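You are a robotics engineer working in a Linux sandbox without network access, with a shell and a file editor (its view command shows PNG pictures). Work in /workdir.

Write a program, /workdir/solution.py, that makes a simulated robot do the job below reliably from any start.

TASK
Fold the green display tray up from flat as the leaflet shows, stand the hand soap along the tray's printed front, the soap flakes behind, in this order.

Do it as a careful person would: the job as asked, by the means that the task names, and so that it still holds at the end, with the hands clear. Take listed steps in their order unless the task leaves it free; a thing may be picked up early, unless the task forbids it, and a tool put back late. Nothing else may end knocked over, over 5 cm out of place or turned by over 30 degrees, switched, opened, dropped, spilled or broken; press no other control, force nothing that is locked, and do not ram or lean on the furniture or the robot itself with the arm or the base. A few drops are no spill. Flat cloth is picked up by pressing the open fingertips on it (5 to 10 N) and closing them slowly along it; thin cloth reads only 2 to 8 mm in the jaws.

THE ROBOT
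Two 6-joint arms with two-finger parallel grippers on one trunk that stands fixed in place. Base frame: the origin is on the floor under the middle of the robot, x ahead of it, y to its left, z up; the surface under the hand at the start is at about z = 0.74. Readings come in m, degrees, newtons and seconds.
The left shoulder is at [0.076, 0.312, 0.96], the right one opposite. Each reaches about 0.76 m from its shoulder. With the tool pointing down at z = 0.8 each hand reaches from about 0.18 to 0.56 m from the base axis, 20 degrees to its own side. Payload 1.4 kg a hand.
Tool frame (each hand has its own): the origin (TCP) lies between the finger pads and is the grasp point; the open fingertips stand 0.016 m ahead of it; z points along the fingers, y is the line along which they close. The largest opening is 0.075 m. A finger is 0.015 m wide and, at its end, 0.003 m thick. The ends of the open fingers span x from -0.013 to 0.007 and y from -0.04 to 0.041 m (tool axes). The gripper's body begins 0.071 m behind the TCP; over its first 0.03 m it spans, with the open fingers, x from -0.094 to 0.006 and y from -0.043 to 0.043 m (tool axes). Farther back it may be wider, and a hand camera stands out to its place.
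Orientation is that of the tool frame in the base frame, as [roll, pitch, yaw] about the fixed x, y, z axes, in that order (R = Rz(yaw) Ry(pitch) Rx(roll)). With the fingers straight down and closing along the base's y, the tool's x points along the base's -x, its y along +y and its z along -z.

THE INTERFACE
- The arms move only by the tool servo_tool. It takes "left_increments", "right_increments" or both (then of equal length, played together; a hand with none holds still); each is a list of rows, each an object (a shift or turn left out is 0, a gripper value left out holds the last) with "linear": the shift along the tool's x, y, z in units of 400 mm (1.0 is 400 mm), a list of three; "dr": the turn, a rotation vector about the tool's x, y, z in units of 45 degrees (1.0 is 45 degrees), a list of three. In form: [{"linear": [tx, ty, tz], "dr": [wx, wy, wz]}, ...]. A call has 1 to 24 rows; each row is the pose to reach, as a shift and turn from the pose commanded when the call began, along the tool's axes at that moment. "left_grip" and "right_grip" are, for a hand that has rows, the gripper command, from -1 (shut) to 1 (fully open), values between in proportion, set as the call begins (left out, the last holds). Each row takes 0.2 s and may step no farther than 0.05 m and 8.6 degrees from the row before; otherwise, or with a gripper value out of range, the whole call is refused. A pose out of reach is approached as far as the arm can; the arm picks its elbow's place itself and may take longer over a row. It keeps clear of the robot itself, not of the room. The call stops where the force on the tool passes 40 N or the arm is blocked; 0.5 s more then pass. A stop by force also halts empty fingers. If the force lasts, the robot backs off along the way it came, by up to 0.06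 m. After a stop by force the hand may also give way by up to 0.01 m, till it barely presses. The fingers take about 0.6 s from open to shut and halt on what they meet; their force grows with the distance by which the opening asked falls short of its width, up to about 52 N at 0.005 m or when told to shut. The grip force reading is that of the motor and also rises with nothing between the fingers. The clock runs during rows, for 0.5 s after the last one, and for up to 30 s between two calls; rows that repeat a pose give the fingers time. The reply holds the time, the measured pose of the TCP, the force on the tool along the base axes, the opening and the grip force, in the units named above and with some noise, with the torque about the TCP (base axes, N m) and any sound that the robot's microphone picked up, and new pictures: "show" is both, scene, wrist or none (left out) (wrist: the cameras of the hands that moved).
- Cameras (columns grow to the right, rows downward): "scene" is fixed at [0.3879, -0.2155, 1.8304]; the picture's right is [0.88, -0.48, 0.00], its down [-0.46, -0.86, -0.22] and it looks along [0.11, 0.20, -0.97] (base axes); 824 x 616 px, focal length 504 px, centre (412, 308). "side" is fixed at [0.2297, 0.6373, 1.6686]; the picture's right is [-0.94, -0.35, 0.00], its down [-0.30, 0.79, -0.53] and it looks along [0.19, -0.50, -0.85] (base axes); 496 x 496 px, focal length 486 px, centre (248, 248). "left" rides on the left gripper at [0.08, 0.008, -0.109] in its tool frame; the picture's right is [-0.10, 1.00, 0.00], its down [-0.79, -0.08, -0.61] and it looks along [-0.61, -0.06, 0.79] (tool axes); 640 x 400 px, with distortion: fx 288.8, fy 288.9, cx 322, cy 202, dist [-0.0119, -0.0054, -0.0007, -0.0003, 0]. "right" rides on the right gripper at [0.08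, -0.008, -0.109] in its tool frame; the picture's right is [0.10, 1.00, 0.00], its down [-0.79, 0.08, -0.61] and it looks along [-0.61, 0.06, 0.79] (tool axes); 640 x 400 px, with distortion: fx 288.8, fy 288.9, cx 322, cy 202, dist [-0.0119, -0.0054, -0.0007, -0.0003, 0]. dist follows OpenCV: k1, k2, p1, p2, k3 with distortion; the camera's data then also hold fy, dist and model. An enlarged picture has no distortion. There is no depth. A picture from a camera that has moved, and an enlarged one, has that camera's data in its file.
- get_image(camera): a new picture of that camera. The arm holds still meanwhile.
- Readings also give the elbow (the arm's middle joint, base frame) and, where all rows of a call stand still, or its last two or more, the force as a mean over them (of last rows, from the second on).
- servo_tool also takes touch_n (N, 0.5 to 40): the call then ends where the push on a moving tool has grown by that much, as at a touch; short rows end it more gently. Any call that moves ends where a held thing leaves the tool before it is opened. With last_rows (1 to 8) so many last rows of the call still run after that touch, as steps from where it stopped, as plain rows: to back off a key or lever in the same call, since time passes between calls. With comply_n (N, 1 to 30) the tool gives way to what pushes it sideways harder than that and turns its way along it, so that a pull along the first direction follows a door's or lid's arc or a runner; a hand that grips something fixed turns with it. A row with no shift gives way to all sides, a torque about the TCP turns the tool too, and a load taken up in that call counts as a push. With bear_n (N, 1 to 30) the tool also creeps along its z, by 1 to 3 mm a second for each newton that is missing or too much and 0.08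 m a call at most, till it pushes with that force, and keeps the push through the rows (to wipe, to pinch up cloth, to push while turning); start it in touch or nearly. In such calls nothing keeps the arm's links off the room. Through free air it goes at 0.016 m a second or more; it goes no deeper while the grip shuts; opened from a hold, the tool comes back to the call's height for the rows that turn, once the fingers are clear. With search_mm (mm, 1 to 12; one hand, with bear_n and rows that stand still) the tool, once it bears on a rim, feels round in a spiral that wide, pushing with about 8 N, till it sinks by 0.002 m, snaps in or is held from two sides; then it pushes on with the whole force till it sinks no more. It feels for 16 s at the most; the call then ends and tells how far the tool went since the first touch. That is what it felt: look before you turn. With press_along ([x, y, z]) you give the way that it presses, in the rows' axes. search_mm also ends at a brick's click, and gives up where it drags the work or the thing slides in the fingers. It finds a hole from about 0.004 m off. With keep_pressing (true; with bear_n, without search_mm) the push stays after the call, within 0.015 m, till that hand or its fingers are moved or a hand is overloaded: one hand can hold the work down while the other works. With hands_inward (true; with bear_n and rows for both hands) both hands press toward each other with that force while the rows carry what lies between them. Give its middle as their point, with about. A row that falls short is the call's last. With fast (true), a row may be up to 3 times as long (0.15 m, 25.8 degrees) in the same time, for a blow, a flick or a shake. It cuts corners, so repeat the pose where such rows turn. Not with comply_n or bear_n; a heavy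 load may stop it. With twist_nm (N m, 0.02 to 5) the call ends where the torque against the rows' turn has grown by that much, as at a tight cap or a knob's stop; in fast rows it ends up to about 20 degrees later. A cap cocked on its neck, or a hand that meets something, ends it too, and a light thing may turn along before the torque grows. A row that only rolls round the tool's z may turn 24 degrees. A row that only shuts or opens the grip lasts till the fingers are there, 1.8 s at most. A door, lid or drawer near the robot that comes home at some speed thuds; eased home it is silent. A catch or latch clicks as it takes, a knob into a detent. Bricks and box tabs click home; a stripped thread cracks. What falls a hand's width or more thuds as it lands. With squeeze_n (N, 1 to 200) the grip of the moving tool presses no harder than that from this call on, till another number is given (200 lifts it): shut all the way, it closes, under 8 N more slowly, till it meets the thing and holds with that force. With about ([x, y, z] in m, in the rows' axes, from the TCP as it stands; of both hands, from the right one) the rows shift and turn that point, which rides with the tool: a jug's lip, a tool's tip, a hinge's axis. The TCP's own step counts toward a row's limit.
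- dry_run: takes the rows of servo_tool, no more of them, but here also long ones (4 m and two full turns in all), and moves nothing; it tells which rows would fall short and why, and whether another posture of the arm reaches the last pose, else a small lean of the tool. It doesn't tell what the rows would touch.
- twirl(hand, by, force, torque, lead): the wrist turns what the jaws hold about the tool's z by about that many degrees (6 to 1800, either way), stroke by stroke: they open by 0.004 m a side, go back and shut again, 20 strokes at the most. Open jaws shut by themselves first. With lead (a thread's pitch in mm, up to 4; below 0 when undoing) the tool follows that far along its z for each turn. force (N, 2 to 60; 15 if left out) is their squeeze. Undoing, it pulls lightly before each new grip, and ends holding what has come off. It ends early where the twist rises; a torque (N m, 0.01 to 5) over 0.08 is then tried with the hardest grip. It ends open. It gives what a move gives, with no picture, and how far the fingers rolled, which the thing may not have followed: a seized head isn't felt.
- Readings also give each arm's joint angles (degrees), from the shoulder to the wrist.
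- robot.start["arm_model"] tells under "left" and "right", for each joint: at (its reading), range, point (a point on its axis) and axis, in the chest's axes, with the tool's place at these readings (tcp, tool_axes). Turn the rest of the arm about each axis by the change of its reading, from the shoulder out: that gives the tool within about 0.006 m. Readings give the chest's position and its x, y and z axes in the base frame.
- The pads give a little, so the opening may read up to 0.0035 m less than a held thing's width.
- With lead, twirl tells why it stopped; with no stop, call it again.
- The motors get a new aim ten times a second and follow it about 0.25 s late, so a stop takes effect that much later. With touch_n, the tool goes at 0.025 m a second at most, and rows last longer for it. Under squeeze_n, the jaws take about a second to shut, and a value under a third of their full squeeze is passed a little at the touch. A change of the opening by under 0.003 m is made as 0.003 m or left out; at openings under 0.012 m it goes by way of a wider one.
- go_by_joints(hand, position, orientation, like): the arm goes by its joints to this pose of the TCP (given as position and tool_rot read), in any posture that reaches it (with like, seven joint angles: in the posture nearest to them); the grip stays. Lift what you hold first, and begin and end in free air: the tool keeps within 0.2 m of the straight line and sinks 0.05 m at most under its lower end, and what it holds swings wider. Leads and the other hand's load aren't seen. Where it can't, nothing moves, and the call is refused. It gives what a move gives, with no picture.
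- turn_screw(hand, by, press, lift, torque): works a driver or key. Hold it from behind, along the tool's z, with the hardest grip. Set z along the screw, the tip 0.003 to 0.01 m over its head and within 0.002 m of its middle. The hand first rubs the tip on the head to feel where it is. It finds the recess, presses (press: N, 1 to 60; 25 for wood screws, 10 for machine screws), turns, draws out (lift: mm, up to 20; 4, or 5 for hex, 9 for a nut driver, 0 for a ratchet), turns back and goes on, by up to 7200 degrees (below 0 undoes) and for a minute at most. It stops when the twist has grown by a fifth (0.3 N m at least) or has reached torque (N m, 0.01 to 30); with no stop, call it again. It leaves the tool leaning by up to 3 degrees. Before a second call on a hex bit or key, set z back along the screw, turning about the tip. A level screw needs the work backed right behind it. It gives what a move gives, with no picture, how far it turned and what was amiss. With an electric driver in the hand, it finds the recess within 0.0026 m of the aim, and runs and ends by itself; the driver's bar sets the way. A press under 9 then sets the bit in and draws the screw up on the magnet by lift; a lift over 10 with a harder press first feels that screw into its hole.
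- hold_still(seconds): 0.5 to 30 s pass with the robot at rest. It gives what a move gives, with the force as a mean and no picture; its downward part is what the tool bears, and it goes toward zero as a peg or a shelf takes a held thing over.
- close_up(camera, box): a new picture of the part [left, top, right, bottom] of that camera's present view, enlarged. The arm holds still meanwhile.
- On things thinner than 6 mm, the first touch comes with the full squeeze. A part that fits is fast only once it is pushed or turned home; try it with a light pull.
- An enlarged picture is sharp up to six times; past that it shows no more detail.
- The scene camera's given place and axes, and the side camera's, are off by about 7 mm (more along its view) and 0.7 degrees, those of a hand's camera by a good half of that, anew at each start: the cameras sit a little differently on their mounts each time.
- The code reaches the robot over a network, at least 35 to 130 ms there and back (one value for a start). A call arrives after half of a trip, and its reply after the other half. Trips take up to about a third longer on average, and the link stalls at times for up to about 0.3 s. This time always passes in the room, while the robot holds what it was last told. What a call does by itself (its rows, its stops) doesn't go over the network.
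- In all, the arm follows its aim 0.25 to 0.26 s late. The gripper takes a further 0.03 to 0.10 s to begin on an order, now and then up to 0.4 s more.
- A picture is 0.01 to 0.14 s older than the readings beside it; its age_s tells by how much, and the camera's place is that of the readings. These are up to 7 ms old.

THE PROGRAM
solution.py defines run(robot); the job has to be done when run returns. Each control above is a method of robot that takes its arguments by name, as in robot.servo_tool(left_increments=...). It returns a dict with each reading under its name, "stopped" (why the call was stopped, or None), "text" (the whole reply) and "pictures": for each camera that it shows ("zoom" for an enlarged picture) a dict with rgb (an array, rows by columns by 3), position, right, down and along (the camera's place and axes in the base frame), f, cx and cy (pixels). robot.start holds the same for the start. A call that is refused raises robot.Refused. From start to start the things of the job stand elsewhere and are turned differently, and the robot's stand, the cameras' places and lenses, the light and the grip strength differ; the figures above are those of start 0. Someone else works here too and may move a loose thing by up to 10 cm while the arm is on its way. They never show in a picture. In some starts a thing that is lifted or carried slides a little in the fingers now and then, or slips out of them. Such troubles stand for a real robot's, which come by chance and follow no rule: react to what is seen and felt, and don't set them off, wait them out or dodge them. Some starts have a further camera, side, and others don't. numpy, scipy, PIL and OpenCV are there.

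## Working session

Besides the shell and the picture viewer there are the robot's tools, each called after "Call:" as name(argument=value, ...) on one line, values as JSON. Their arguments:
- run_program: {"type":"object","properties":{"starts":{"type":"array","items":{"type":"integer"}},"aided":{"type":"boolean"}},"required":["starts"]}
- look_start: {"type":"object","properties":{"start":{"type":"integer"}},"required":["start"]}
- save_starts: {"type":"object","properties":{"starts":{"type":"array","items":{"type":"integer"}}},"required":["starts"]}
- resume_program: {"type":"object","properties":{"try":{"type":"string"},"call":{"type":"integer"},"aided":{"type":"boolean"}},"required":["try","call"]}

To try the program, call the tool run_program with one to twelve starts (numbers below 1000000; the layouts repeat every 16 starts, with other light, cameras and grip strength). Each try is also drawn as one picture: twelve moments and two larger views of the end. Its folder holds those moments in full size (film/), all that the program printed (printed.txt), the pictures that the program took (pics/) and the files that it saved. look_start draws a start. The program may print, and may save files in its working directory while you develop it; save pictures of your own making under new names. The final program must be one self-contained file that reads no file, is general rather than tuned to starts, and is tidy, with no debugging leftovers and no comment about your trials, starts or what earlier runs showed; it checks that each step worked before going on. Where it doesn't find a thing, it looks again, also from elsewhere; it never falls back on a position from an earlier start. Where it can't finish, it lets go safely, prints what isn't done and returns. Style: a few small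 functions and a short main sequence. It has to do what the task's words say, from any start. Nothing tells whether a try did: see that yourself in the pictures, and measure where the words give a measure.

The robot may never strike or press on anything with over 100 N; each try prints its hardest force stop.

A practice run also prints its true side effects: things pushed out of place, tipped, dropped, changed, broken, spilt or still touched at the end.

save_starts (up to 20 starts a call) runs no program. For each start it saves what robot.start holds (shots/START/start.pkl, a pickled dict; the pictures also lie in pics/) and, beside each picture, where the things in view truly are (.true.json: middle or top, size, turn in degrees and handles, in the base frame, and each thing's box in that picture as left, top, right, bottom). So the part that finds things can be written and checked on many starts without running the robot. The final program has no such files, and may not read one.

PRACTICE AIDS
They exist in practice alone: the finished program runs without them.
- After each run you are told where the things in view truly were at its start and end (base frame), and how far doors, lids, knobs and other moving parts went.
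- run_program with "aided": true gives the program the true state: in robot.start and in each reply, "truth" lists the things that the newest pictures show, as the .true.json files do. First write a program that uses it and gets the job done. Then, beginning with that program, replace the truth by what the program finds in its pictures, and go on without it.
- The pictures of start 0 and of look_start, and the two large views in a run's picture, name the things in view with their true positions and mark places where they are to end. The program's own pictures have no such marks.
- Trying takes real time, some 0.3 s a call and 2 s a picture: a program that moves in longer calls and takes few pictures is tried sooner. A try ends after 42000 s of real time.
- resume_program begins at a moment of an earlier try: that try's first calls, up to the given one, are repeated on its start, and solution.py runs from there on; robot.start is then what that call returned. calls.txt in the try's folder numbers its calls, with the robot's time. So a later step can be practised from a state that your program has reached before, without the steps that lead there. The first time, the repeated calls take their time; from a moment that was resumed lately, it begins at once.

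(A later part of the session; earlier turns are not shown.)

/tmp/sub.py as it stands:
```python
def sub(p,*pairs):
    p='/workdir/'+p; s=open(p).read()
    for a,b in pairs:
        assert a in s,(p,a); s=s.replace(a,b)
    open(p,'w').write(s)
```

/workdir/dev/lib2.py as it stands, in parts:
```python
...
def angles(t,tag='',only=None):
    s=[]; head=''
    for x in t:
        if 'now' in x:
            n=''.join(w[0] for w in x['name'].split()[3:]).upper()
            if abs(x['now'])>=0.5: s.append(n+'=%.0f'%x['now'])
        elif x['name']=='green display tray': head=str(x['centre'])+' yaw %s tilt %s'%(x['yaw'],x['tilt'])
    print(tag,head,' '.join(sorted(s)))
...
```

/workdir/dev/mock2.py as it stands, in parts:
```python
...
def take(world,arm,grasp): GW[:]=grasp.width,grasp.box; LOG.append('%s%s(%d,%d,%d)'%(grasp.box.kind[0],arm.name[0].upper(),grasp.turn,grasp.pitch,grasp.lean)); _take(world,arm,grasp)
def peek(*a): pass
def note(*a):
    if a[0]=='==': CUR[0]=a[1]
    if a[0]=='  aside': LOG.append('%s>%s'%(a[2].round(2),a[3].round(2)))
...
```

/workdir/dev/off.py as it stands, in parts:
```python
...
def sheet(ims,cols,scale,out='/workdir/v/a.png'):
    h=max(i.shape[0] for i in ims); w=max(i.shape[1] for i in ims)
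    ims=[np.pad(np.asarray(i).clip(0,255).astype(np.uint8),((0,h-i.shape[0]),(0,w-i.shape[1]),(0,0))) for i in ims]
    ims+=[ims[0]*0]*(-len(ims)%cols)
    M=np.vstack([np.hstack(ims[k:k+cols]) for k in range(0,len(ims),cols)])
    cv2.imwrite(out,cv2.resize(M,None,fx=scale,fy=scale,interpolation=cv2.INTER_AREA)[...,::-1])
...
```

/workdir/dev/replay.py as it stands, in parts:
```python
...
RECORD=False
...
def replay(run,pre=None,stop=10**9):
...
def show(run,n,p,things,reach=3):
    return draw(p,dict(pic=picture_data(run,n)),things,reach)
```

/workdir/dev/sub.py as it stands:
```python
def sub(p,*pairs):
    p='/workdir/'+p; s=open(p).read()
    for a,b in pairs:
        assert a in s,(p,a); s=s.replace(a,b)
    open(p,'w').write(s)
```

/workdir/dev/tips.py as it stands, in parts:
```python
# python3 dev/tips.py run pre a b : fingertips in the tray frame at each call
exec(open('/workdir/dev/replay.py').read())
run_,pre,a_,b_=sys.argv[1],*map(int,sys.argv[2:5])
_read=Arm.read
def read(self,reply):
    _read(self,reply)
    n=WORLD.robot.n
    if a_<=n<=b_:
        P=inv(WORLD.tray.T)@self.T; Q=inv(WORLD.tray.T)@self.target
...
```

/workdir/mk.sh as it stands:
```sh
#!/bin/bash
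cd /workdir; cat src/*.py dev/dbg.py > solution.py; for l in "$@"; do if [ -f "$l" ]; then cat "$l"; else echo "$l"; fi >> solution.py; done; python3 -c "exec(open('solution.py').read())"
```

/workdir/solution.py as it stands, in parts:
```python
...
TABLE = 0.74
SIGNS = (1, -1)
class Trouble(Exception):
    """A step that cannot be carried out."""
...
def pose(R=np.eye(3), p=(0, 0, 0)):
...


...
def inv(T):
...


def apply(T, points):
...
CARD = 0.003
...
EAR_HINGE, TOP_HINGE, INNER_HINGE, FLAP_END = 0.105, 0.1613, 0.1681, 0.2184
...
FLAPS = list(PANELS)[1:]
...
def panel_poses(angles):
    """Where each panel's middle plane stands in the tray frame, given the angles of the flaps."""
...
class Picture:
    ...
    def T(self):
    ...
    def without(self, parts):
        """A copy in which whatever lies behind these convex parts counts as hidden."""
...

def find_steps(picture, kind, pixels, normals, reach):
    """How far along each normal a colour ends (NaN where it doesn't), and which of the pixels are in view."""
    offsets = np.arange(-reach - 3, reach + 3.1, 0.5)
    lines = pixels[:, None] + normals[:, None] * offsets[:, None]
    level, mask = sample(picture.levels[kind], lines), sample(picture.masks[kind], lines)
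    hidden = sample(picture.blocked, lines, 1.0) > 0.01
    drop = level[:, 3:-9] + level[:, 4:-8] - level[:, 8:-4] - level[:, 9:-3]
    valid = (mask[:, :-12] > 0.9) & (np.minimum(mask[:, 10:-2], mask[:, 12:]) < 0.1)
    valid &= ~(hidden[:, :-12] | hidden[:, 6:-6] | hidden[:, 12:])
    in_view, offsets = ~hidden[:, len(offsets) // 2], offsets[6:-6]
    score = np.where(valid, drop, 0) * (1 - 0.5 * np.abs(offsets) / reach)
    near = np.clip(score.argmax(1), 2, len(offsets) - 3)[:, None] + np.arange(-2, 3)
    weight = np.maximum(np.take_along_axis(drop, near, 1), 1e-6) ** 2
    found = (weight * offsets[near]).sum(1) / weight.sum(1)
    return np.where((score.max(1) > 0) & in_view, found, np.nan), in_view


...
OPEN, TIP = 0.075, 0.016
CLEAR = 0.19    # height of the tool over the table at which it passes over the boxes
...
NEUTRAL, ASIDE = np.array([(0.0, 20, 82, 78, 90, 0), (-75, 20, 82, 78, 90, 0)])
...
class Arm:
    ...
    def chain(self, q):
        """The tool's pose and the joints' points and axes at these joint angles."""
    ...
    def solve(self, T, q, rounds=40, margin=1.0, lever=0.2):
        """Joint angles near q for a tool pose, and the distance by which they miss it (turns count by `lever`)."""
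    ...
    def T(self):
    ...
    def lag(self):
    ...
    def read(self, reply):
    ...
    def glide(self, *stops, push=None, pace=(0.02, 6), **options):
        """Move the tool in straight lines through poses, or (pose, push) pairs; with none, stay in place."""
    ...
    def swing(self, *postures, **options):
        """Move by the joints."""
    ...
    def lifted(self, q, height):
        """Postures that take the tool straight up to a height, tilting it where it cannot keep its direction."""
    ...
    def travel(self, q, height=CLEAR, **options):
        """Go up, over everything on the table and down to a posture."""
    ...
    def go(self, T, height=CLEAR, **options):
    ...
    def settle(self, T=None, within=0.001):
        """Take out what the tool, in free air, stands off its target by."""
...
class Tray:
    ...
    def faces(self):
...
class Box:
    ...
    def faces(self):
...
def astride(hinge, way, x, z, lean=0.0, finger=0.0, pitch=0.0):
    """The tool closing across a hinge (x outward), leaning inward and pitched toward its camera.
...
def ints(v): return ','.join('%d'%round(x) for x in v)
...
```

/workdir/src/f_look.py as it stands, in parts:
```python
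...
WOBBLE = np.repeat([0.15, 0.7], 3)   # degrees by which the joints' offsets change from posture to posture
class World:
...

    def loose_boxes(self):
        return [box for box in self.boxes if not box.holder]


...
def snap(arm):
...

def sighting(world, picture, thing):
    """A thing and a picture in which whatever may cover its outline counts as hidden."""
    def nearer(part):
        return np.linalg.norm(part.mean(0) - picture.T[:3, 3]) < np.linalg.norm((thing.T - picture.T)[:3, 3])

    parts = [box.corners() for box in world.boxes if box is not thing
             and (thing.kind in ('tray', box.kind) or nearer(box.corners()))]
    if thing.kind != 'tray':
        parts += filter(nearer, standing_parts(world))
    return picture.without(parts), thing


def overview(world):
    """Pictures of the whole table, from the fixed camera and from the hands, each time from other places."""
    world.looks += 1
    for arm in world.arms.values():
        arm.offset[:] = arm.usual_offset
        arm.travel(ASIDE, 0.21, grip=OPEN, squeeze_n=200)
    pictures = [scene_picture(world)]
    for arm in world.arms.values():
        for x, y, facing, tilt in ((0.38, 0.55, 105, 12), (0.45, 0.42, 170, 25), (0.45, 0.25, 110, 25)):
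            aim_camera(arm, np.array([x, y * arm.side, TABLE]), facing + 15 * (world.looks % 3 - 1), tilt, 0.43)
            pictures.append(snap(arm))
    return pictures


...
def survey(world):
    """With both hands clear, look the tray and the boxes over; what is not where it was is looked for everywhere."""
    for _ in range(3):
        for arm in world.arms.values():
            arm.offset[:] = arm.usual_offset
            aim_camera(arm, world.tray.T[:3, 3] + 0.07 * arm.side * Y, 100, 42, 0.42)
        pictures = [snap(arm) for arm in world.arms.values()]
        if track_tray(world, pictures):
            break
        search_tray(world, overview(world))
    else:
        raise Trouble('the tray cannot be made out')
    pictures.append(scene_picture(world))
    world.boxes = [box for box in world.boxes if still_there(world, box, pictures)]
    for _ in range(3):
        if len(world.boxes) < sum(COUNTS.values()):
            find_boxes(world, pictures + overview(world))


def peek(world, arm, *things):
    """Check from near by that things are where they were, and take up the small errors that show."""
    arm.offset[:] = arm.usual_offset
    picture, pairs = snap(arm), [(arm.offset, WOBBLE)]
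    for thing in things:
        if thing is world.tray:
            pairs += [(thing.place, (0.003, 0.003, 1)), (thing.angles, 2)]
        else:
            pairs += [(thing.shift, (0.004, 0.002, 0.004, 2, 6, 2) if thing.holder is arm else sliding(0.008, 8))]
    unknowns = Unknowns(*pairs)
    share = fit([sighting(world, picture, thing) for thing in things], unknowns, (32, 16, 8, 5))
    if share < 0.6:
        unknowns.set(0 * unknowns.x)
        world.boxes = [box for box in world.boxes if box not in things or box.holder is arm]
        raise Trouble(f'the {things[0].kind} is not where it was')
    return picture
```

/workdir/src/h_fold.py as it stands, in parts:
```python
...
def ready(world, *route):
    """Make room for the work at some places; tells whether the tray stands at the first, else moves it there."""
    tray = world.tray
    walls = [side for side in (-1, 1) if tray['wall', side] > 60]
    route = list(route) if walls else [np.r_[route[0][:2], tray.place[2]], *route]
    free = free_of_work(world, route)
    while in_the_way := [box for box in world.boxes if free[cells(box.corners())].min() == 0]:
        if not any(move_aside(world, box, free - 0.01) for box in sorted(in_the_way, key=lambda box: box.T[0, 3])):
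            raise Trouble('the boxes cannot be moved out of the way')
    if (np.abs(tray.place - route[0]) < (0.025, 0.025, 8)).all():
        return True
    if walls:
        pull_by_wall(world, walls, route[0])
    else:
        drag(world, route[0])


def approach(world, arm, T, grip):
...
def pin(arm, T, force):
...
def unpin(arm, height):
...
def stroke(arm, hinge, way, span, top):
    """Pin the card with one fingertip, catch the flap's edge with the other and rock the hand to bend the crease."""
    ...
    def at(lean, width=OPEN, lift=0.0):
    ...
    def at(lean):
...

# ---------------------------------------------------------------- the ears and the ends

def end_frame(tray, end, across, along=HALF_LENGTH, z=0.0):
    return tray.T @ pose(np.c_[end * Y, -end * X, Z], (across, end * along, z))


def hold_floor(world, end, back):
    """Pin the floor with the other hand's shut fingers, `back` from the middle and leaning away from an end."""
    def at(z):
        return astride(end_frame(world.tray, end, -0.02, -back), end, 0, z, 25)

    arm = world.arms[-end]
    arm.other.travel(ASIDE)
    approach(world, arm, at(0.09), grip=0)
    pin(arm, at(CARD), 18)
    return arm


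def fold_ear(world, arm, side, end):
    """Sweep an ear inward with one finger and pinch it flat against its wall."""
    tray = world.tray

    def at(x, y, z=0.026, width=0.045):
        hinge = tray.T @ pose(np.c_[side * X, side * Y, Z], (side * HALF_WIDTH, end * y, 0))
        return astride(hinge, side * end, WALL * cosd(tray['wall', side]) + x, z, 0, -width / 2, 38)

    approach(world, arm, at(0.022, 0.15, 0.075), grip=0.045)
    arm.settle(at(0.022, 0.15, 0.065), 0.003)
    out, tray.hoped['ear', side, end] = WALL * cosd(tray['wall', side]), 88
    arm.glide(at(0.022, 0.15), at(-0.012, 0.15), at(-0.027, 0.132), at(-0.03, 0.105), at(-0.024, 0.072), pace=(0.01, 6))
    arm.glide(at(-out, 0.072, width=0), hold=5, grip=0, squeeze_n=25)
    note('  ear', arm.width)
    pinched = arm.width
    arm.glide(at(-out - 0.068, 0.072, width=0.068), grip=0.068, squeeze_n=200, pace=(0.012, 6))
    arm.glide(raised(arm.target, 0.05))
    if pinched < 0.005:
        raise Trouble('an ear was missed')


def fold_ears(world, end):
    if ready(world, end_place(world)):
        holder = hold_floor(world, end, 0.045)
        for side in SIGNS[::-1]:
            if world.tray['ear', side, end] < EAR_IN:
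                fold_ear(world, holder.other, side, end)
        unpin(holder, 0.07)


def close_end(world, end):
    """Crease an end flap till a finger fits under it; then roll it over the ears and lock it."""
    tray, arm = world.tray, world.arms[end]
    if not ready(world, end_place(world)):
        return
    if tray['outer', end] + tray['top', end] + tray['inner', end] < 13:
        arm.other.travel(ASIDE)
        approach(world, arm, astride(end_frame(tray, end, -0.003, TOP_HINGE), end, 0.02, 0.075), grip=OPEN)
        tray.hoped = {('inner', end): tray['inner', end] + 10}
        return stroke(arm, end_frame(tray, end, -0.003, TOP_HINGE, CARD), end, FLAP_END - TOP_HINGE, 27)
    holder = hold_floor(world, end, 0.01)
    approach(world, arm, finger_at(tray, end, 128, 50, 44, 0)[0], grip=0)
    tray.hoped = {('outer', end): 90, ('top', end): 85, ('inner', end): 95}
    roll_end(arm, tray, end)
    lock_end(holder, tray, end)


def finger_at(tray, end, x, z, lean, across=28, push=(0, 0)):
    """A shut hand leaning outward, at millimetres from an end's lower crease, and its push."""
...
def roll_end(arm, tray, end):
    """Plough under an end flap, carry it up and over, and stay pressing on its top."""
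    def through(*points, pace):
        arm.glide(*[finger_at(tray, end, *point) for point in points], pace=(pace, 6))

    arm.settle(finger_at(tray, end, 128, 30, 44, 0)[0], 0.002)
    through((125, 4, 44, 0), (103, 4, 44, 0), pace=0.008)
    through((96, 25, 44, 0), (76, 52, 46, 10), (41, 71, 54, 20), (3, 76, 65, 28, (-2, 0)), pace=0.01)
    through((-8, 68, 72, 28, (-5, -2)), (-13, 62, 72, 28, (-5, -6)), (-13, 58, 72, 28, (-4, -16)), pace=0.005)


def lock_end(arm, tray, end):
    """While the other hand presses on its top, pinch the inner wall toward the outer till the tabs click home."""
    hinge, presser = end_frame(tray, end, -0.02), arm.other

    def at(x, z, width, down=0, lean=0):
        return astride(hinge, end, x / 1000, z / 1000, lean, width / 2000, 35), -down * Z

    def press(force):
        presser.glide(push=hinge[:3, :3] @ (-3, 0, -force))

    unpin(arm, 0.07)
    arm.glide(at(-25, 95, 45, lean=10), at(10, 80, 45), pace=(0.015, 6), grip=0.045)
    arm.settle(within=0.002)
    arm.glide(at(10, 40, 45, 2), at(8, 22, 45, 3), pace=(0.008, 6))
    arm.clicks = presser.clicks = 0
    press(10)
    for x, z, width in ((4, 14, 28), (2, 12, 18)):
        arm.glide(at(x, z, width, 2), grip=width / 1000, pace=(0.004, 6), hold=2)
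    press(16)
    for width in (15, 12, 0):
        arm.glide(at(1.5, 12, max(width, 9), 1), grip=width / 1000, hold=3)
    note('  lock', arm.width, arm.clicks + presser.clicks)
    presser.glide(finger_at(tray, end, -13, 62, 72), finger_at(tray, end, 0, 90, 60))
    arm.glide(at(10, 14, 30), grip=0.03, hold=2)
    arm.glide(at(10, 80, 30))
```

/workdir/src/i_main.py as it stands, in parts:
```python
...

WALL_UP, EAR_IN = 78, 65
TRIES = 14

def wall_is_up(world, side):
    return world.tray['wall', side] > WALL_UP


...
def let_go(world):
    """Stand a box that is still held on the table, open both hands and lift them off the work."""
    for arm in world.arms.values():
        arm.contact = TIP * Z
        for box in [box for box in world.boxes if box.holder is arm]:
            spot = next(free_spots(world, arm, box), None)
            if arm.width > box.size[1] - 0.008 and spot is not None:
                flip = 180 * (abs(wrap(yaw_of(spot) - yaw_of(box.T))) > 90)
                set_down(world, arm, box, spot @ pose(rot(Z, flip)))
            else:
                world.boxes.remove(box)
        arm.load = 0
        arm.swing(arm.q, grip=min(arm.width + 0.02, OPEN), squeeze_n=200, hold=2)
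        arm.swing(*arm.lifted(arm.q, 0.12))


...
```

```bash
cd /workdir && cat > /tmp/e3.py <<'EOF'
exec(open('/workdir/dev/sub.py').read())
sub('src/f_look.py',
("""    def loose_boxes(self):
        return [box for box in self.boxes if not box.holder]
""","""    def arms_in_turn(self):
        \"\"\"The arms in the order in which they can leave the work: first the one that reaches across.\"\"\"
        return sorted(self.arms.values(), key=lambda arm: arm.side * arm.T[1, 3])
"""),
("""    world.looks += 1
    for arm in world.arms.values():
        arm.offset[:] = arm.usual_offset
        arm.travel(ASIDE""","""    world.looks += 1
    for arm in world.arms_in_turn():
        arm.offset[:] = arm.usual_offset
        arm.travel(ASIDE"""),
("""    for _ in range(3):
        for arm in world.arms.values():
            arm.offset[:] = arm.usual_offset
""","""    for _ in range(3):
        for arm in world.arms_in_turn():
            arm.offset[:] = arm.usual_offset
"""),
("""def sighting(world""","""def edge_on_parts(tray, picture):
    \"\"\"The standing panels that show a near camera little but their cut edges.\"\"\"
    parts = []
    for P, face in zip(tray.T @ panel_poses(tray.angles), tray.faces()):
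        if face[:, 2].max() > TABLE + 0.02 and abs(apply(inv(P), picture.T[:3, 3])[2]) < 0.03:
            parts.append(np.r_[face + 0.005 * P[:3, 2], face - 0.005 * P[:3, 2]])
    return parts


def sighting(world"""),
("""    picture, pairs = snap(arm), [(arm.offset, WOBBLE)]
""","""    picture, pairs = snap(arm), [(arm.offset, WOBBLE)]
    picture = picture.without(edge_on_parts(world.tray, picture))
"""),
)
sub('src/h_fold.py',
("def hold_floor(world, end, back):","def hold_floor(world, end, back, force):"),
("pin(arm, at(CARD), 18)","pin(arm, at(CARD), force)"),
("hold_floor(world, end, 0.045)","hold_floor(world, end, 0.045, 13)"),
("""    approach(world, arm, at(0.022, 0.15, 0.075), grip=0.045)
    arm.settle(at(0.022, 0.15, 0.065), 0.003)
""","""    arm.go(at(0.022, 0.15, 0.065), 0.1 if abs(arm.T[1, 3] - tray.place[1]) < 0.2 else CLEAR, grip=0.045)
    arm.settle(within=0.003)
"""),
("""    if tray['outer', end] + tray['top', end] + tray['inner', end] < 13:
        arm.other.travel(ASIDE)
        approach(world, arm, astride(end_frame(tray, end, -0.003, TOP_HINGE), end, 0.02, 0.075), grip=OPEN)
        tray.hoped = {('inner', end): tray['inner', end] + 10}
        return stroke(arm, end_frame(tray, end, -0.003, TOP_HINGE, CARD), end, FLAP_END - TOP_HINGE, 27)
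    holder = hold_floor(world, end, 0.01)
    approach(world, arm, finger_at(tray, end, 128, 50, 44, 0)[0], grip=0)
    tray.hoped = {('outer', end): 90, ('top', end): 85, ('inner', end): 95}
    roll_end(arm, tray, end)
    lock_end(holder, tray, end)
""","""    holder = hold_floor(world, end, 0.01, 16)
    if tray.faces()[1 + FLAPS.index(('inner', end)), :, 2].max() < TABLE + 0.012:
        hinge = end_frame(tray, end, -0.003, TOP_HINGE, CARD)
        arm.go(astride(hinge, end, 0.02, 0.04), grip=OPEN)
        tray.hoped = {('inner', end): tray['inner', end] + 12}
        for _ in range(2):
            stroke(arm, hinge, end, FLAP_END - TOP_HINGE, 27)
        unpin(holder, 0.07)
    else:
        tray.hoped = {('outer', end): 90, ('top', end): 85, ('inner', end): 95}
        roll_end(arm, tray, end)
        lock_end(holder, tray, end)
"""),
("""    arm.settle(finger_at(tray, end, 128, 30, 44, 0)[0], 0.002)
    through((125, 4, 44, 0), (103, 4, 44, 0), pace=0.008)
""","""    arm.go(finger_at(tray, end, 128, 30, 44, 0)[0], grip=0)
    arm.settle(within=0.002)
    through((125, 2, 44, 0, (0, -4)), (103, 2, 44, 0, (-3, -3)), pace=0.008)
    note('  under', (1000 * arm.lag).round())
"""),
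("""(-13, 58, 72, 28, (-4, -16)), pace=0.005)
""","""(-13, 58, 72, 28, (-4, -16)), pace=0.005)
    note('  pressed', (1000 * arm.lag).round())
    if arm.lag[2] < -0.009:
        raise Trouble('the finger did not get under an end flap')
"""),
("""    presser.glide(finger_at(tray, end, -13, 62, 72), finger_at(tray, end, 0, 90, 60))
""","""    presser.glide(finger_at(tray, end, -13, 62, 72), finger_at(tray, end, 10, 80, 65), finger_at(tray, end, 70, 110, 45))
"""),
)
sub('src/i_main.py',
("""    return world.tray['wall', side] > WALL_UP
""","""    tray = world.tray
    return tray['wall', side] > (70 if max(tray['ear', side, end] for end in SIGNS) > EAR_IN else 78)
"""),
("WALL_UP, EAR_IN = 78, 65\n",""),
("""    for arm in world.arms.values():
        arm.contact = TIP * Z""","""    for arm in world.arms_in_turn():
        arm.contact = TIP * Z"""),
("""        arm.swing(*arm.lifted(arm.q, 0.12))
""","""        back = arm.solve(arm.T @ pose(p=-0.04 * Z), arm.q, lever=0.05)[0]
        arm.swing(*arm.lifted(back, 0.1))
"""),
)
sub('src/h_fold.py',("""the ears and the ends

""","""the ears and the ends

EAR_IN = 65     # degrees from which an ear counts as folded


"""))
sub('dev/mock2.py',("def peek(*a): pass","def peek(*a): pass\nArm.lag=property(lambda s:np.zeros(3))"))
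EOF
python3 /tmp/e3.py; cp -r src /tmp/src_new; cat > dev/pk2.py <<'EOF'
# re-run recorded peeks with the present vision code, on the run's own program
import sys
run_=sys.argv[1]
exec(open('/workdir/dev/replay.py').read())
new_peek=_peek
old=open(f'/workdir/runs/{run_}/solution.py').read()
G=dict(globals()); keep={k:G[k] for k in ('edge_on_parts','sighting','Picture','find_steps','match')}
exec(old); RECORD=False; globals().update(keep); old_peek=_peek; IMS=[]; calls=eval('['+sys.argv[3]+']')
def _peek(world,arm,*things):
    rb=world.robot; n=rb.n; st=(world.tray.place.copy(),world.tray.angles.copy(),list(world.boxes),[t.shift.copy() for t in things if t.kind!='tray'])
    try: p=new_peek(world,arm,*things); IMS.append(show(run_,n+1,p,things,5)) if n+1 in calls else 0
    except Trouble as e: pass
    print('   new %.2f'%SHARE,ints((apply(arm.T,TIP*Z)-apply(arm.chain(arm.reading+arm.usual_offset)[0],TIP*Z))*1000),'T',ints((world.tray.place-st[0])*(1000,1000,1)))
    world.tray.place[:],world.tray.angles[:],world.boxes=st[:3]; rb.n=rb.r.n=n
    for t,s in zip([t for t in things if t.kind!='tray'],st[3]): t.shift[:]=s
    return old_peek(world,arm,*things)
replay(run_,int(sys.argv[2]),max(calls)); sheet(IMS,2,1.0)
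EOF
python3 dev/pk2.py 062_start9 304 315,345,393,612 | grep -A1 "new" | grep -v "^--" | paste - - | cut -c1-120
```

```text
   new 0.95 1,0,1 T -2,-1,0	  pk 315 r 0.85 tip 1,0,1 T 1,-1,0
   new 0.79 0,0,0 T -1,0,0	  pk 320 l 0.64 tip -2,-3,2 T 8,-5,2
   new 0.83 3,-1,2 T -3,4,-2	  pk 328 l 0.83 tip 3,-1,2 T -3,4,-2
   new 0.91 2,0,1 T -1,0,0	  pk 345 l 0.60 tip 0,0,0 T 0,0,0
   new 0.93 2,0,1 T -1,-1,0	  pk 361 l 0.60 tip 0,0,0 T 0,0,0
   new 0.88 2,0,0 T -1,-2,0	  pk 377 l 0.59 tip 0,0,0 T 0,0,0
   new 0.89 2,0,1 T 0,-1,0	  pk 393 l 0.62 tip 0,0,2 T 1,-4,1
   new 0.66 1,-1,-1 T -4,0,-1	  pk 398 r 0.72 tip -2,2,1 T 5,2,-3
   new 0.82 1,0,1 T -4,-1,1	  pk 406 r 0.82 tip 1,0,1 T -4,-1,1
   new 0.97 1,1,0 T -1,0,0	  pk 425 l 0.97 tip 1,1,0 T -1,0,0
   new 0.98 1,1,1 T 0,-1,0	  pk 445 l 0.98 tip 1,1,1 T 0,-1,0
   new 0.94 -1,0,0 T -1,0,0	  pk 463 l 0.96 tip -1,0,0 T -1,0,0
   new 0.98 1,1,0 T -1,-1,0	  pk 488 l 0.96 tip 1,1,0 T -1,-1,0
   new 0.94 -1,1,0 T -1,-1,0	  pk 508 l 0.95 tip -1,0,0 T -1,0,0
   new 0.96 1,2,0 T -1,-1,0	  pk 532 l 0.96 tip 1,2,0 T -1,-1,0
   new 0.94 2,-1,1 T 0,-2,0	  pk 550 l 0.94 tip 1,-1,1 T 0,-2,0
   new 0.93 2,0,0 T -1,0,0	  pk 569 l 0.93 tip 2,-1,1 T 0,-1,0
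   new 0.91 2,-1,0 T 0,0,0	  pk 591 l 0.93 tip 1,-1,1 T 0,0,0
   new 0.95 1,0,1 T -2,1,0	  pk 612 r 0.79 tip 1,-1,1 T 3,0,0
```

View /workdir/v/a.png

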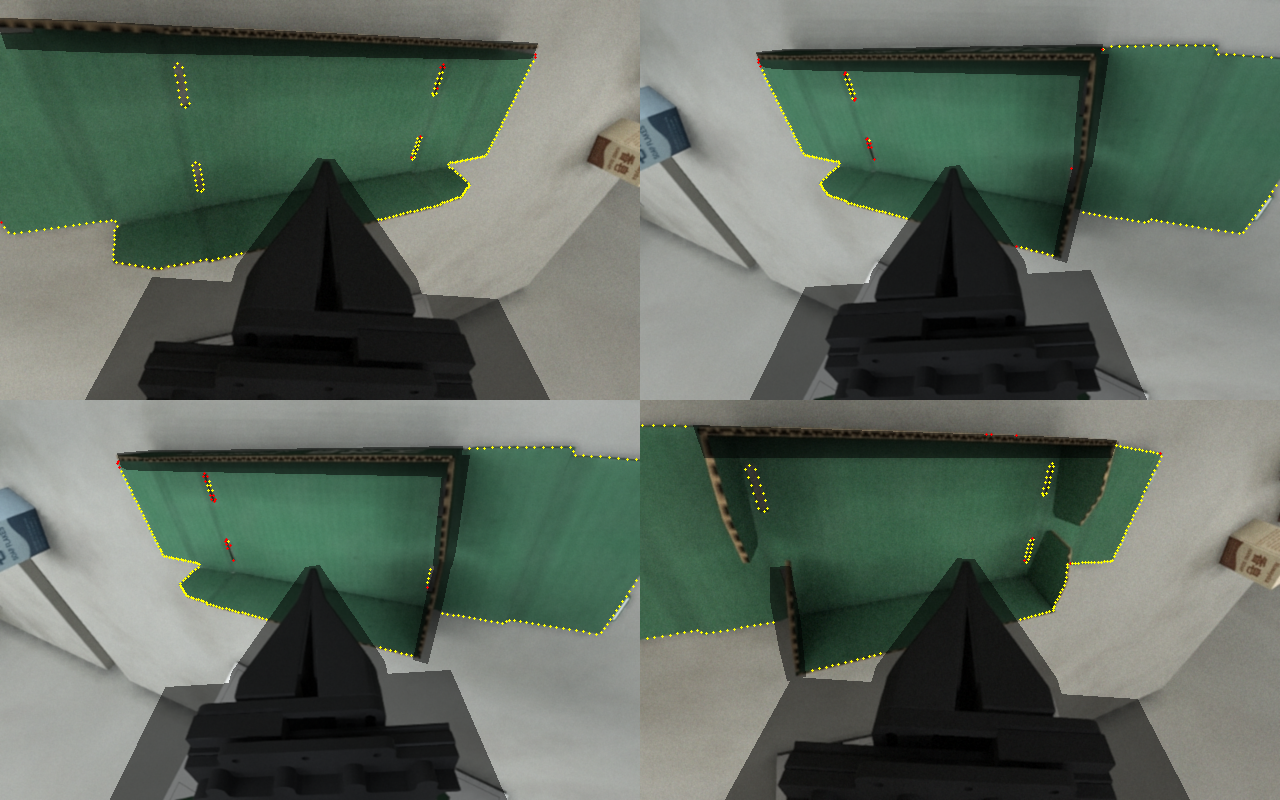

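```bash
cd /workdir && ./mk.sh "RESUME='062_start9/pre334'"
```

```text
(no output)
```

Call:
resume_program(try="062_start9", call=334, aided=true)

```text
start 9: the program crashed; ended at 801 s after 0 calls; force stops 0; side effects: none; picture: runs/063_start9/film.png
truly, at the start (base frame, m): green display tray middle [0.363, 0.035, 0.741], turned -83.0 degrees; hand soap box middle [0.301, 0.449, 0.78], turned 45.0 degrees; hand soap box middle [0.436, 0.372, 0.78], turned 161.0 degrees; hand soap box middle [0.543, 0.295, 0.78], turned -22.0 degrees; soap flakes box middle [0.421, -0.271, 0.802], turned 110.0 degrees; soap flakes box middle [0.526, -0.168, 0.802], turned -174.0 degrees; green display tray right inner wall middle [0.386, -0.158, 0.741], turned to 0.0 degrees (shut 90.0, open 0.0); green display tray left inner wall middle [0.341, 0.227, 0.741], turned to 0.0 degrees (shut 90.0, open 0.0); green display tray right wall top middle [0.383, -0.129, 0.741], turned to 0.0 degrees (shut 90.0, open 0.0); green display tray right front ear middle [0.293, -0.107, 0.741], turned to 0.0 degrees (shut 90.0, open 0.0); green display tray left wall top middle [0.344, 0.198, 0.741], turned to 0.0 degrees (shut 90.0, open 0.0); green display tray right outer wall middle [0.379, -0.1, 0.741], turned to 0.0 degrees (shut 90.0, open 0.0); green display tray left outer wall middle [0.348, 0.169, 0.741], turned to 0.0 degrees (shut 90.0, open 0.0)
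truly, at the end (base frame, m): green display tray middle [0.382, 0.005, 0.741], turned -89.0 degrees; hand soap box middle [0.303, 0.519, 0.78], turned 42.0 degrees; hand soap box middle [0.44, 0.523, 0.78], turned -149.0 degrees; hand soap box middle [0.371, 0.619, 0.78], turned 47.0 degrees; soap flakes box middle [0.424, -0.522, 0.802], turned -33.0 degrees; soap flakes box middle [0.27, -0.52, 0.802], turned 132.0 degrees; green display tray left back ear middle [0.418, 0.112, 0.77], turned to 87.6 degrees (shut 90.0, open 0.0); green display tray front wall middle [0.316, 0.004, 0.768], turned to 81.7 degrees (shut 90.0, open 0.0); green display tray left front ear middle [0.341, 0.111, 0.77], turned to 86.9 degrees (shut 90.0, open 0.0); green display tray left outer wall middle [0.379, 0.14, 0.742], turned to 0.1 degrees (shut 90.0, open 0.0); green display tray back wall middle [0.447, 0.007, 0.768], turned to 82.1 degrees (shut 90.0, open 0.0); green display tray right front ear middle [0.319, -0.128, 0.766], turned to -1.2 degrees (shut 90.0, open 0.0); green display tray right outer wall middle [0.384, -0.13, 0.742], turned to 0.0 degrees (shut 90.0, open 0.0); green display tray left wall top middle [0.378, 0.17, 0.742], turned to 0.1 degrees (shut 90.0, open 0.0); green display tray right back ear middle [0.45, -0.126, 0.766], turned to -1.2 degrees (shut 90.0, open 0.0); green display tray left inner wall middle [0.378, 0.199, 0.742], turned to 0.1 degrees (shut 90.0, open 0.0)
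truly, parts that move: green display tray right inner wall turns from 90 (shut) to 0 (open) degrees: 0 at the start, 0 to 0 on the way, -0 at the end; green display tray left inner wall turns from 90 (shut) to 0 (open) degrees: 0 at the start, 0 to 0.1 on the way, 0.1 at the end; green display tray right wall top turns from 90 (shut) to 0 (open) degrees: 0 at the start, 0 to 0 on the way, 0 at the end; green display tray right front ear turns from 90 (shut) to 0 (open) degrees: 0 at the start, -3.4 to 0 on the way, -1.2 at the end; green display tray left wall top turns from 90 (shut) to 0 (open) degrees: 0 at the start, 0 to 0.1 on the way, 0.1 at the end; green display tray right outer wall turns from 90 (shut) to 0 (open) degrees: 0 at the start, -0.1 to 0.3 on the way, 0 at the end; green display tray left outer wall turns from 90 (shut) to 0 (open) degrees: 0 at the start, 0 to 1 on the way, 0.1 at the end; green display tray left back ear turns from 90 (shut) to 0 (open) degrees: 0 at the start, -7 to 172 on the way, 87.6 at the end
Traceback (most recent call last):
  File "solution.py", line 1712, in run
    if RESUME: return work(restore(robot,RESUME))
                      ~~~~^^^^^^^^^^^^^^^^^^^^^^^
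  File "solution.py", line 1606, in work
    while any(attempt(world, survey) for _ in range(2)) and (entry := next_step(world)) and tries[entry] < TRIES:
          ~~~^^^^^^^^^^^^^^^^^^^^^^^^^^^^^^^^^^^^^^^^^^
  File "solution.py", line 1606, in <genexpr>
    while any(attempt(world, survey) for _ in range(2)) and (entry := next_step(world)) and tries[entry] < TRIES:
              ~~~~~~~^^^^^^^^^^^^^^^
  File "solution.py", line 1590, in attempt
    step(world, *arguments)
    ~~~~^^^^^^^^^^^^^^^^^^^
  File "solution.py", line 1696, in survey
    save(world,'pre%d'%world.robot.n); n=world.robot.n
    ~~~~^^^^^^^^^^^^^^^^^^^^^^^^^^^^^
  File "solution.py", line 1681, in save
    robots=[a.__dict__.pop('robot') for a in world.arms.values()]; rep=[a.__dict__.pop('reply') for a in world.arms.values()]
                                                                        ~~~~~~~~~~~~~~^^^^^^^^^
KeyError: 'reply'
```

```bash
cd /workdir && sed -i "s/a.__dict__.pop('reply')/a.__dict__.pop('reply',None)/" dev/dbg.py && ./mk.sh "RESUME='062_start9/pre334'"
```

```text
(no output)
```

Call:
resume_program(try="062_start9", call=334, aided=true)

```text
start 9: the program ran to its end; ended at 1681 s after 392 calls; force stops 0; side effects: none; picture: runs/064_start9/film.png
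truly, at the start (base frame, m): green display tray middle [0.363, 0.035, 0.741], turned -83.0 degrees; hand soap box middle [0.301, 0.449, 0.78], turned 45.0 degrees; hand soap box middle [0.436, 0.372, 0.78], turned 161.0 degrees; hand soap box middle [0.543, 0.295, 0.78], turned -22.0 degrees; soap flakes box middle [0.421, -0.271, 0.802], turned 110.0 degrees; soap flakes box middle [0.526, -0.168, 0.802], turned -174.0 degrees; green display tray right inner wall middle [0.386, -0.158, 0.741], turned to 0.0 degrees (shut 90.0, open 0.0); green display tray left inner wall middle [0.341, 0.227, 0.741], turned to 0.0 degrees (shut 90.0, open 0.0); green display tray right wall top middle [0.383, -0.129, 0.741], turned to 0.0 degrees (shut 90.0, open 0.0); green display tray right front ear middle [0.293, -0.107, 0.741], turned to 0.0 degrees (shut 90.0, open 0.0); green display tray left wall top middle [0.344, 0.198, 0.741], turned to 0.0 degrees (shut 90.0, open 0.0); green display tray right outer wall middle [0.379, -0.1, 0.741], turned to 0.0 degrees (shut 90.0, open 0.0); green display tray left outer wall middle [0.348, 0.169, 0.741], turned to 0.0 degrees (shut 90.0, open 0.0)
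truly, at the end (base frame, m): green display tray middle [0.359, -0.033, 0.742], turned -94.0 degrees; hand soap box middle [0.303, 0.519, 0.78], turned 42.0 degrees; hand soap box middle [0.44, 0.523, 0.78], turned -149.0 degrees; hand soap box middle [0.371, 0.619, 0.78], turned 47.0 degrees; soap flakes box middle [0.424, -0.522, 0.802], turned -33.0 degrees; soap flakes box middle [0.27, -0.52, 0.802], turned 132.0 degrees; green display tray left inner wall middle [0.37, 0.133, 0.787], turned to 31.3 degrees (shut 90.0, open 0.0); green display tray right front ear middle [0.314, -0.138, 0.77], turned to 85.8 degrees (shut 90.0, open 0.0); green display tray right back ear middle [0.39, -0.142, 0.77], turned to 85.9 degrees (shut 90.0, open 0.0); green display tray right inner wall middle [0.347, -0.227, 0.742], turned to 0.1 degrees (shut 90.0, open 0.0); green display tray right wall top middle [0.349, -0.198, 0.742], turned to 0.1 degrees (shut 90.0, open 0.0); green display tray left wall top middle [0.369, 0.128, 0.759], turned to 35.6 degrees (shut 90.0, open 0.0); green display tray right outer wall middle [0.351, -0.168, 0.742], turned to -0.1 degrees (shut 90.0, open 0.0); green display tray left front ear middle [0.328, 0.075, 0.77], turned to 86.9 degrees (shut 90.0, open 0.0); green display tray left outer wall middle [0.368, 0.1, 0.749], turned to 15.8 degrees (shut 90.0, open 0.0); green display tray left back ear middle [0.403, 0.071, 0.77], turned to 85.4 degrees (shut 90.0, open 0.0)
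truly, parts that move: green display tray right inner wall turns from 90 (shut) to 0 (open) degrees: 0 at the start, -0.1 to 0.1 on the way, 0.1 at the end; green display tray left inner wall turns from 90 (shut) to 0 (open) degrees: 0 at the start, 0 to 66.6 on the way, 31.3 at the end; green display tray right wall top turns from 90 (shut) to 0 (open) degrees: 0 at the start, 0 to 0.1 on the way, 0.1 at the end; green display tray right front ear turns from 90 (shut) to 0 (open) degrees: 0 at the start, -1.2 to 172 on the way, 85.8 at the end; green display tray left wall top turns from 90 (shut) to 0 (open) degrees: 0 at the start, 0 to 75.7 on the way, 35.6 at the end; green display tray right outer wall turns from 90 (shut) to 0 (open) degrees: 0 at the start, -0.2 to 0.3 on the way, -0.1 at the end; green display tray left outer wall turns from 90 (shut) to 0 (open) degrees: 0 at the start, -0.1 to 84.7 on the way, 15.8 at the end; green display tray left back ear turns from 90 (shut) to 0 (open) degrees: 87.6 at the start, 84.4 to 100.5 on the way, 85.4 at the end
rouble: the finger did not get under an end flap
[498] 434s 0.388,-0.010,-2 err 2,-5,0.0 W+83/83 W-82/82 E++87/84 E-+87/85 O+45/44 T+29/42 I+42/28 E+-94/86 E--87/86
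== roll the left end over
  pk 509 r 0.98 tip 1,0,1 T -1,0,0
  under [-4. -6. -4.]
  pressed [-5. -8. -9.]
  lock 0.0 0
  tracked [0.58 0.62 0.81]
[532] 513s 0.352,-0.098,-16 err 2,-4,-0.2 W+83/83 W-82/82 E++87/84 E-+87/86 O+42/44 T+21/41 I+52/29 E+-94/86 E--87/86
== roll the left end over
  pk 542 r 0.94 tip 2,0,0 T -1,0,0
[550] 552s 0.390,-0.005,-1 err 2,-7,0.0 W+83/83 W-82/82 E++87/86 E-+87/87 O+41/41 T+20/41 I+51/29 E+-93/86 E--87/86
== roll the left end over
  pk 561 r 0.96 tip 1,0,1 T -1,2,0
  under [-4. -5. -4.]
  pressed [ -6. -10. -10.]
Trouble: the finger did not get under an end flap
  tracked [0.78 0.89 0.9 ]
[575] 620s 0.390,-0.004,-2 err 2,-1,-0.2 W+83/83 W-82/82 E++87/86 E-+87/87 O+45/42 T+23/41 I+50/29 E+-93/86 E--87/86
== roll the left end over
  pk 586 r 0.96 tip 1,1,0 T -1,-2,0
  under [-4. -6. -3.]
  pressed [-6. -7. -9.]
Trouble: the finger did not get under an end flap
  tracked [0.7  0.85 0.88]
[597] 685s 0.394,-0.011,-3 err 2,-6,-0.4 W+83/84 W-82/82 E++86/85 E-+87/87 O+44/44 T+21/42 I+52/29 E+-93/86 E--87/86
== roll the left end over
  pk 608 r 0.95 tip 1,0,1 T -1,1,0
  under [-2. -6. -4.]
  pressed [ -6.  -9. -10.]
Trouble: the finger did not get under an end flap
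[622] 755s 0.394,-0.016,-4 err 1,-5,-0.5 W+83/84 W-83/82 E++86/86 E-+87/87 O+45/44 T+25/42 I+47/29 E+-93/86 E--87/86
== roll the left end over
  pk 633 r 0.98 tip 1,0,1 T -1,0,0
  under [-5. -6. -4.]
  pressed [ -6. -10. -10.]
Trouble: the finger did not get under an end flap
[646] 823s 0.396,-0.021,-6 err 2,-5,-0.6 W+83/84 W-83/82 E++86/85 E-+87/87 O+42/42 T+17/41 I+56/29 E+-93/86 E--87/86
== roll the left end over
  pk 658 r 0.96 tip 1,0,1 T -1,0,0
  under [-2. -5. -3.]
  pressed [ -7. -11. -10.]
Trouble: the finger did not get under an end flap
[670] 894s 0.395,-0.028,-6 err 2,-6,-0.2 W+83/83 W-83/82 E++86/86 E-+87/87 O+42/42 T+13/41 I+60/29 E+-93/86 E--87/86
== roll the left end over
  pk 681 r 0.94 tip 1,0,0 T 0,0,0
[688] 930s 0.386,-0.002,-1 err 2,-6,0.1 W+83/84 W-82/82 E++86/86 E-+87/87 O+41/42 T+13/41 I+59/29 E+-93/86 E--87/86
== roll the left end over
  pk 699 r 0.97 tip 1,0,1 T -1,1,0
  under [-3. -5. -3.]
  pressed [-5. -8. -9.]
  lock 0.0125 0
  tracked [0.53 0.57 0.72]
[720] 1010s 0.363,-0.009,-4 err 4,24,-0.3 W+83/83 W-83/82 E++86/85 E-+87/87 O+42/16 T+13/36 I+75/31 E+-93/86 E--87/86 T-4/0 I-4/0
```

```bash
cd /workdir; head -48 runs/064_start9/printed.txt | cut -c1-170; python3 dev/tips.py 064_start9 $(ls runs/064_start9 | grep pre3[5-9] | head -1 | tr -dc 0-9) 375 450 2>&1 | grep -v "^    .* [lr] .*w 74.[69] lag"| cut -c1-130
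```

```text
[334] 12s 0.384,-0.001,1 err 2,-6,-0.2 W+82/0 W-82/0 E++87/88 E-+87/87
== fold the right ears in
  pk 345 l 0.91 tip 2,0,1 T 0,-1,0
  ear 0.0074
  ear 0.007
[362] 92s 0.384,-0.001,1 err 2,-6,-0.4 W+83/82 W-82/82 E++87/88 E-+87/87 E+-94/87 E--87/87
== roll the left end over
  pk 373 r 0.95 tip 1,0,1 T -1,1,0
[395] 202s 0.384,-0.001,1 err 2,-6,-0.4 W+82/84 W-82/82 E++87/88 E-+87/87 I+14/17 E+-94/87 E--87/87
== roll the left end over
  pk 407 r 0.92 tip 1,0,1 T -2,1,0
  under [-1. -3. -5.]
  pressed [-2. -4. -9.]
Trouble: the finger did not get under an end flap
[422] 267s 0.387,-0.007,-1 err 3,-4,-0.1 W+81/82 W-82/82 E++87/88 E-+87/87 O+47/46 T+39/41 I+31/28 E+-94/87 E--87/87
== roll the left end over
  pk 433 r 0.95 tip 1,0,1 T -1,-1,0
  under [-2. -5. -4.]
  pressed [-4. -7. -8.]
  lock 0.0 0
[456] 342s 0.370,-0.093,-7 err 1,-6,-0.4 W+83/84 W-83/82 E++87/88 E-+87/86 O+43/46 T+26/41 I+45/28 E+-94/87 E--87/86
== roll the left end over
  pk 466 r 0.95 tip 1,-1,0 T -1,1,0
  tracked [0.9]
[474] 373s 0.388,-0.007,-1 err 2,-7,-0.7 W+83/84 W-82/82 E++87/86 E-+87/87 O+42/43 T+26/41 I+45/28 E+-94/86 E--87/86
== roll the left end over
  pk 485 r 0.95 tip 1,0,1 T -1,2,0
  under [-2. -6. -4.]
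  pressed [-5. -8. -9.]
Trouble: the finger did not get under an end flap
[498] 434s 0.388,-0.010,-2 err 2,-5,0.0 W+83/83 W-82/82 E++87/84 E-+87/85 O+45/44 T+29/42 I+42/28 E+-94/86 E--87/86
== roll the left end over
  pk 509 r 0.98 tip 1,0,1 T -1,0,0
  under [-4. -6. -4.]
  pressed [-5. -8. -9.]
  lock 0.0 0
  tracked [0.58 0.62 0.81]
[532] 513s 0.352,-0.098,-16 err 2,-4,-0.2 W+83/83 W-82/82 E++87/84 E-+87/86 O+42/44 T+21/41 I+52/29 E+-94/86 E--87/86
== roll the left end over
  pk 542 r 0.94 tip 2,0,0 T -1,0,0
[550] 552s 0.390,-0.005,-1 err 2,-7,0.0 W+83/83 W-82/82 E++87/86 E-+87/87 O+41/41 T+20/41 I+51/29 E+-93/86 E--87/86
== roll the left end over
  pk 561 r 0.96 tip 1,0,1 T -1,2,0
  under [-4. -5. -4.]
  pressed [ -6. -10. -10.]
Trouble: the finger did not get under an end flap
  tracked [0.78 0.89 0.9 ]
[575] 620s 0.390,-0.004,-2 err 2,-1,-0.2 W+83/83 W-82/82 E++87/86 E-+87/87 O+45/42 T+23/41 I+50/29 E+-93/86 E--87/86
[362] 1s 0.384,-0.001,1 err 2,-6,-0.4 W+83/0 W-82/0 E++87/88 E-+87/87 E+-94/87 E--87/87
== roll the left end over
  pk 373 r 0.95 tip 1,0,1 T -1,1,0
    375 r [-23,-12,16] [-23,-12,16] w 0.0 lag -3,-2,-2 z 0,25 / 0,25 F -5,-4,2 g 35
    376 r [-20,-9,20] [-20,-9,20] w 0.0 lag 0,1,2 z 0,25 / 0,25 F -6,-4,2 g 34
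    377 r [-23,-13,-2] [-23,-13,-2] w 0.0 lag -3,-3,-5 z 0,24 / 0,25 F 0,0,21 g 34
    382 l [-6,218,-6] [-5,151,-3] w 66.9 lag -3,1,-6 z -1,-2 / 0,-2 F -2,3,15 g 8
    383 l [-6,207,23] [-6,157,-3] w 57.0 lag -3,3,-7 z -2,27 / 0,27 F -1,3,16 g 5
    390 l [-6,217,-6] [-5,152,-3] w 65.0 lag -3,2,-6 z -1,-2 / 0,-2 F -2,5,16 g 0
    391 l [-6,206,21] [-6,161,-2] w 50.9 lag -3,6,-8 z -1,28 / 0,27 F -2,5,17 g 12
    393 l [-8,234,11] [-8,161,-2] w 74.2 lag -5,10,-4 z -1,10 / 0,8 F 5,1,12 g 0
    395 r [-21,-9,73] [-21,-9,73] w 0.0 lag -1,1,0 z -1,26 / 0,25 F 0,-1,-4 g 35
[395] 2s 0.384,-0.001,1 err 2,-6,-0.4 W+82/84 W-82/82 E++87/88 E-+87/87 I+14/17 E+-94/87 E--87/87
== roll the left end over
    405 r [-22,-12,89] [-22,-12,89] w 0.0 lag -2,-2,-1 z 0,24 / 0,25 F 1,0,2 g 34
    406 r [-19,-9,89] [-19,-9,89] w 0.0 lag 1,1,-1 z 0,25 / 0,25 F 1,-1,2 g 34
  pk 407 r 0.92 tip 1,0,1 T -2,1,0
    408 r [-20,-12,16] [-20,-12,16] w 0.0 lag 0,-2,-2 z 0,25 / 0,25 F 0,-1,2 g 34
    409 r [-19,-10,16] [-19,-10,16] w 0.0 lag 1,0,-2 z 0,25 / 0,25 F 0,-1,2 g 34
    410 r [-22,-10,16] [-22,-10,16] w 0.0 lag -2,0,-2 z 0,25 / 0,25 F -4,-4,1 g 34
    411 r [-20,-11,18] [-20,-11,18] w 0.0 lag 0,-1,0 z 0,25 / 0,25 F -5,-3,2 g 34
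    412 r [-23,-15,-2] [-23,-15,-2] w 0.0 lag -3,-5,-5 z -1,24 / 0,25 F 0,1,18 g 34
    413 l [-3,234,29] [-3,234,29] w 0.0 lag -3,-3,-1 z -1,-44 / 0,-44 F 0,0,1 g 38
    414 l [-1,236,28] [-1,236,28] w 0.0 lag -1,-1,-2 z 0,-44 / 0,-44 F -4,-2,1 g 39
    415 l [0,236,30] [0,236,30] w 0.0 lag 0,0,0 z 0,-44 / 0,-44 F 0,-1,-2 g 38
    416 l [-1,209,-3] [-1,209,-3] w 0.0 lag -1,-3,-5 z 0,-44 / 0,-44 F 4,4,-2 g 39
  under [-1. -3. -5.]
    417 l [29,111,81] [29,111,81] w 0.0 lag 1,-1,5 z 0,-65 / 0,-65 F -2,1,3 g 38
    418 l [26,91,49] [26,91,49] w 0.0 lag -2,-4,-9 z -1,-70 / 0,-72 F 2,0,16 g 39
  pressed [-2. -4. -9.]
Trouble: the finger did not get under an end flap
    419 r [-22,3,10] [-22,-14,1] w 19.5 lag 1,10,7 z 0,26 / -1,24 F -2,2,4 g 0
    420 r [-23,-13,92] [-22,-31,83] w 19.8 lag 0,1,2 z -1,26 / 0,26 F -1,1,-4 g 0
    421 l [27,92,54] [27,86,72] w 19.5 lag 1,-2,14 z -1,-74 / -1,-70 F -1,-1,4 g 0
    422 l [24,130,83] [25,124,102] w 19.8 lag -3,0,-3 z -1,-73 / -1,-74 F 3,0,-4 g 0
[422] 4s 0.387,-0.007,-1 err 3,-4,-0.1 W+81/82 W-82/82 E++87/88 E-+87/87 O+47/46 T+39/41 I+31/28 E+-94/87 E--87/87
== roll the left end over
    431 r [-23,-11,91] [-23,-11,91] w 0.0 lag -3,-1,1 z 0,24 / 0,25 F 0,-1,3 g 34
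    432 r [-20,-9,91] [-20,-9,91] w 0.0 lag 0,1,1 z 0,25 / 0,25 F 1,0,3 g 34
  pk 433 r 0.95 tip 1,0,1 T -1,-1,0
    434 r [-20,-9,20] [-20,-9,20] w 0.0 lag 0,1,2 z 0,25 / 0,25 F 2,0,3 g 34
    435 r [-19,-9,18] [-19,-9,18] w 0.0 lag 1,1,0 z 0,25 / 0,25 F 1,0,2 g 34
    436 r [-24,-13,-2] [-24,-13,-2] w 0.0 lag -4,-3,-5 z -1,24 / 0,25 F 1,1,18 g 34
    437 l [-2,234,30] [-2,234,30] w 0.0 lag -2,-2,0 z 0,-44 / 0,-44 F 1,0,1 g 39
    438 l [-1,235,30] [-1,235,30] w 0.0 lag -1,-2,0 z 0,-44 / 0,-44 F -4,-3,2 g 39
    439 l [1,237,32] [1,237,32] w 0.0 lag 1,1,2 z 0,-44 / 0,-44 F -5,-2,2 g 39
    440 l [-2,206,-2] [-2,206,-2] w 0.0 lag -2,-5,-4 z -1,-44 / 0,-44 F 5,1,-3 g 39
  under [-2. -5. -4.]
    441 l [29,109,79] [29,109,79] w 0.0 lag 1,-3,3 z 0,-66 / 0,-65 F 0,1,3 g 39
    442 l [24,89,50] [24,89,50] w 0.0 lag -4,-7,-8 z -1,-70 / 0,-72 F 0,-1,17 g 38
  pressed [-4. -7. -8.]
    443 r [-21,-10,74] [-21,-10,74] w 0.0 lag -1,0,1 z 0,26 / 0,25 F -1,1,-3 g 34
    444 r [-22,121,82] [-22,76,82] w 45.4 lag -2,3,2 z 35,0 / 35,0 F -4,-8,0 g 0
    445 r [-21,118,81] [-21,73,81] w 45.4 lag -1,0,1 z 35,0 / 35,0 F -1,-3,2 g 0
    446 r [-23,118,55] [-23,73,56] w 44.8 lag -3,2,34 z 36,0 / 35,0 F -6,-1,20 g 0
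    447 l [24,90,50] [24,90,50] w 0.0 lag -4,-5,-8 z -1,-71 / 0,-72 F 3,1,10 g 39
    448 r [-21,119,55] [-21,90,55] w 28.5 lag -1,6,41 z 37,0 / 35,0 F -11,-10,20 g 3
    449 r [-20,116,55] [-20,97,55] w 19.2 lag 0,5,43 z 38,0 / 35,0 F -10,-9,20 g 4
    450 l [24,92,48] [24,92,48] w 0.0 lag -4,-3,-10 z 0,-71 / 0,-72 F -1,1,16 g 38
stop 451
```

View /workdir/runs/064_start9/film.png

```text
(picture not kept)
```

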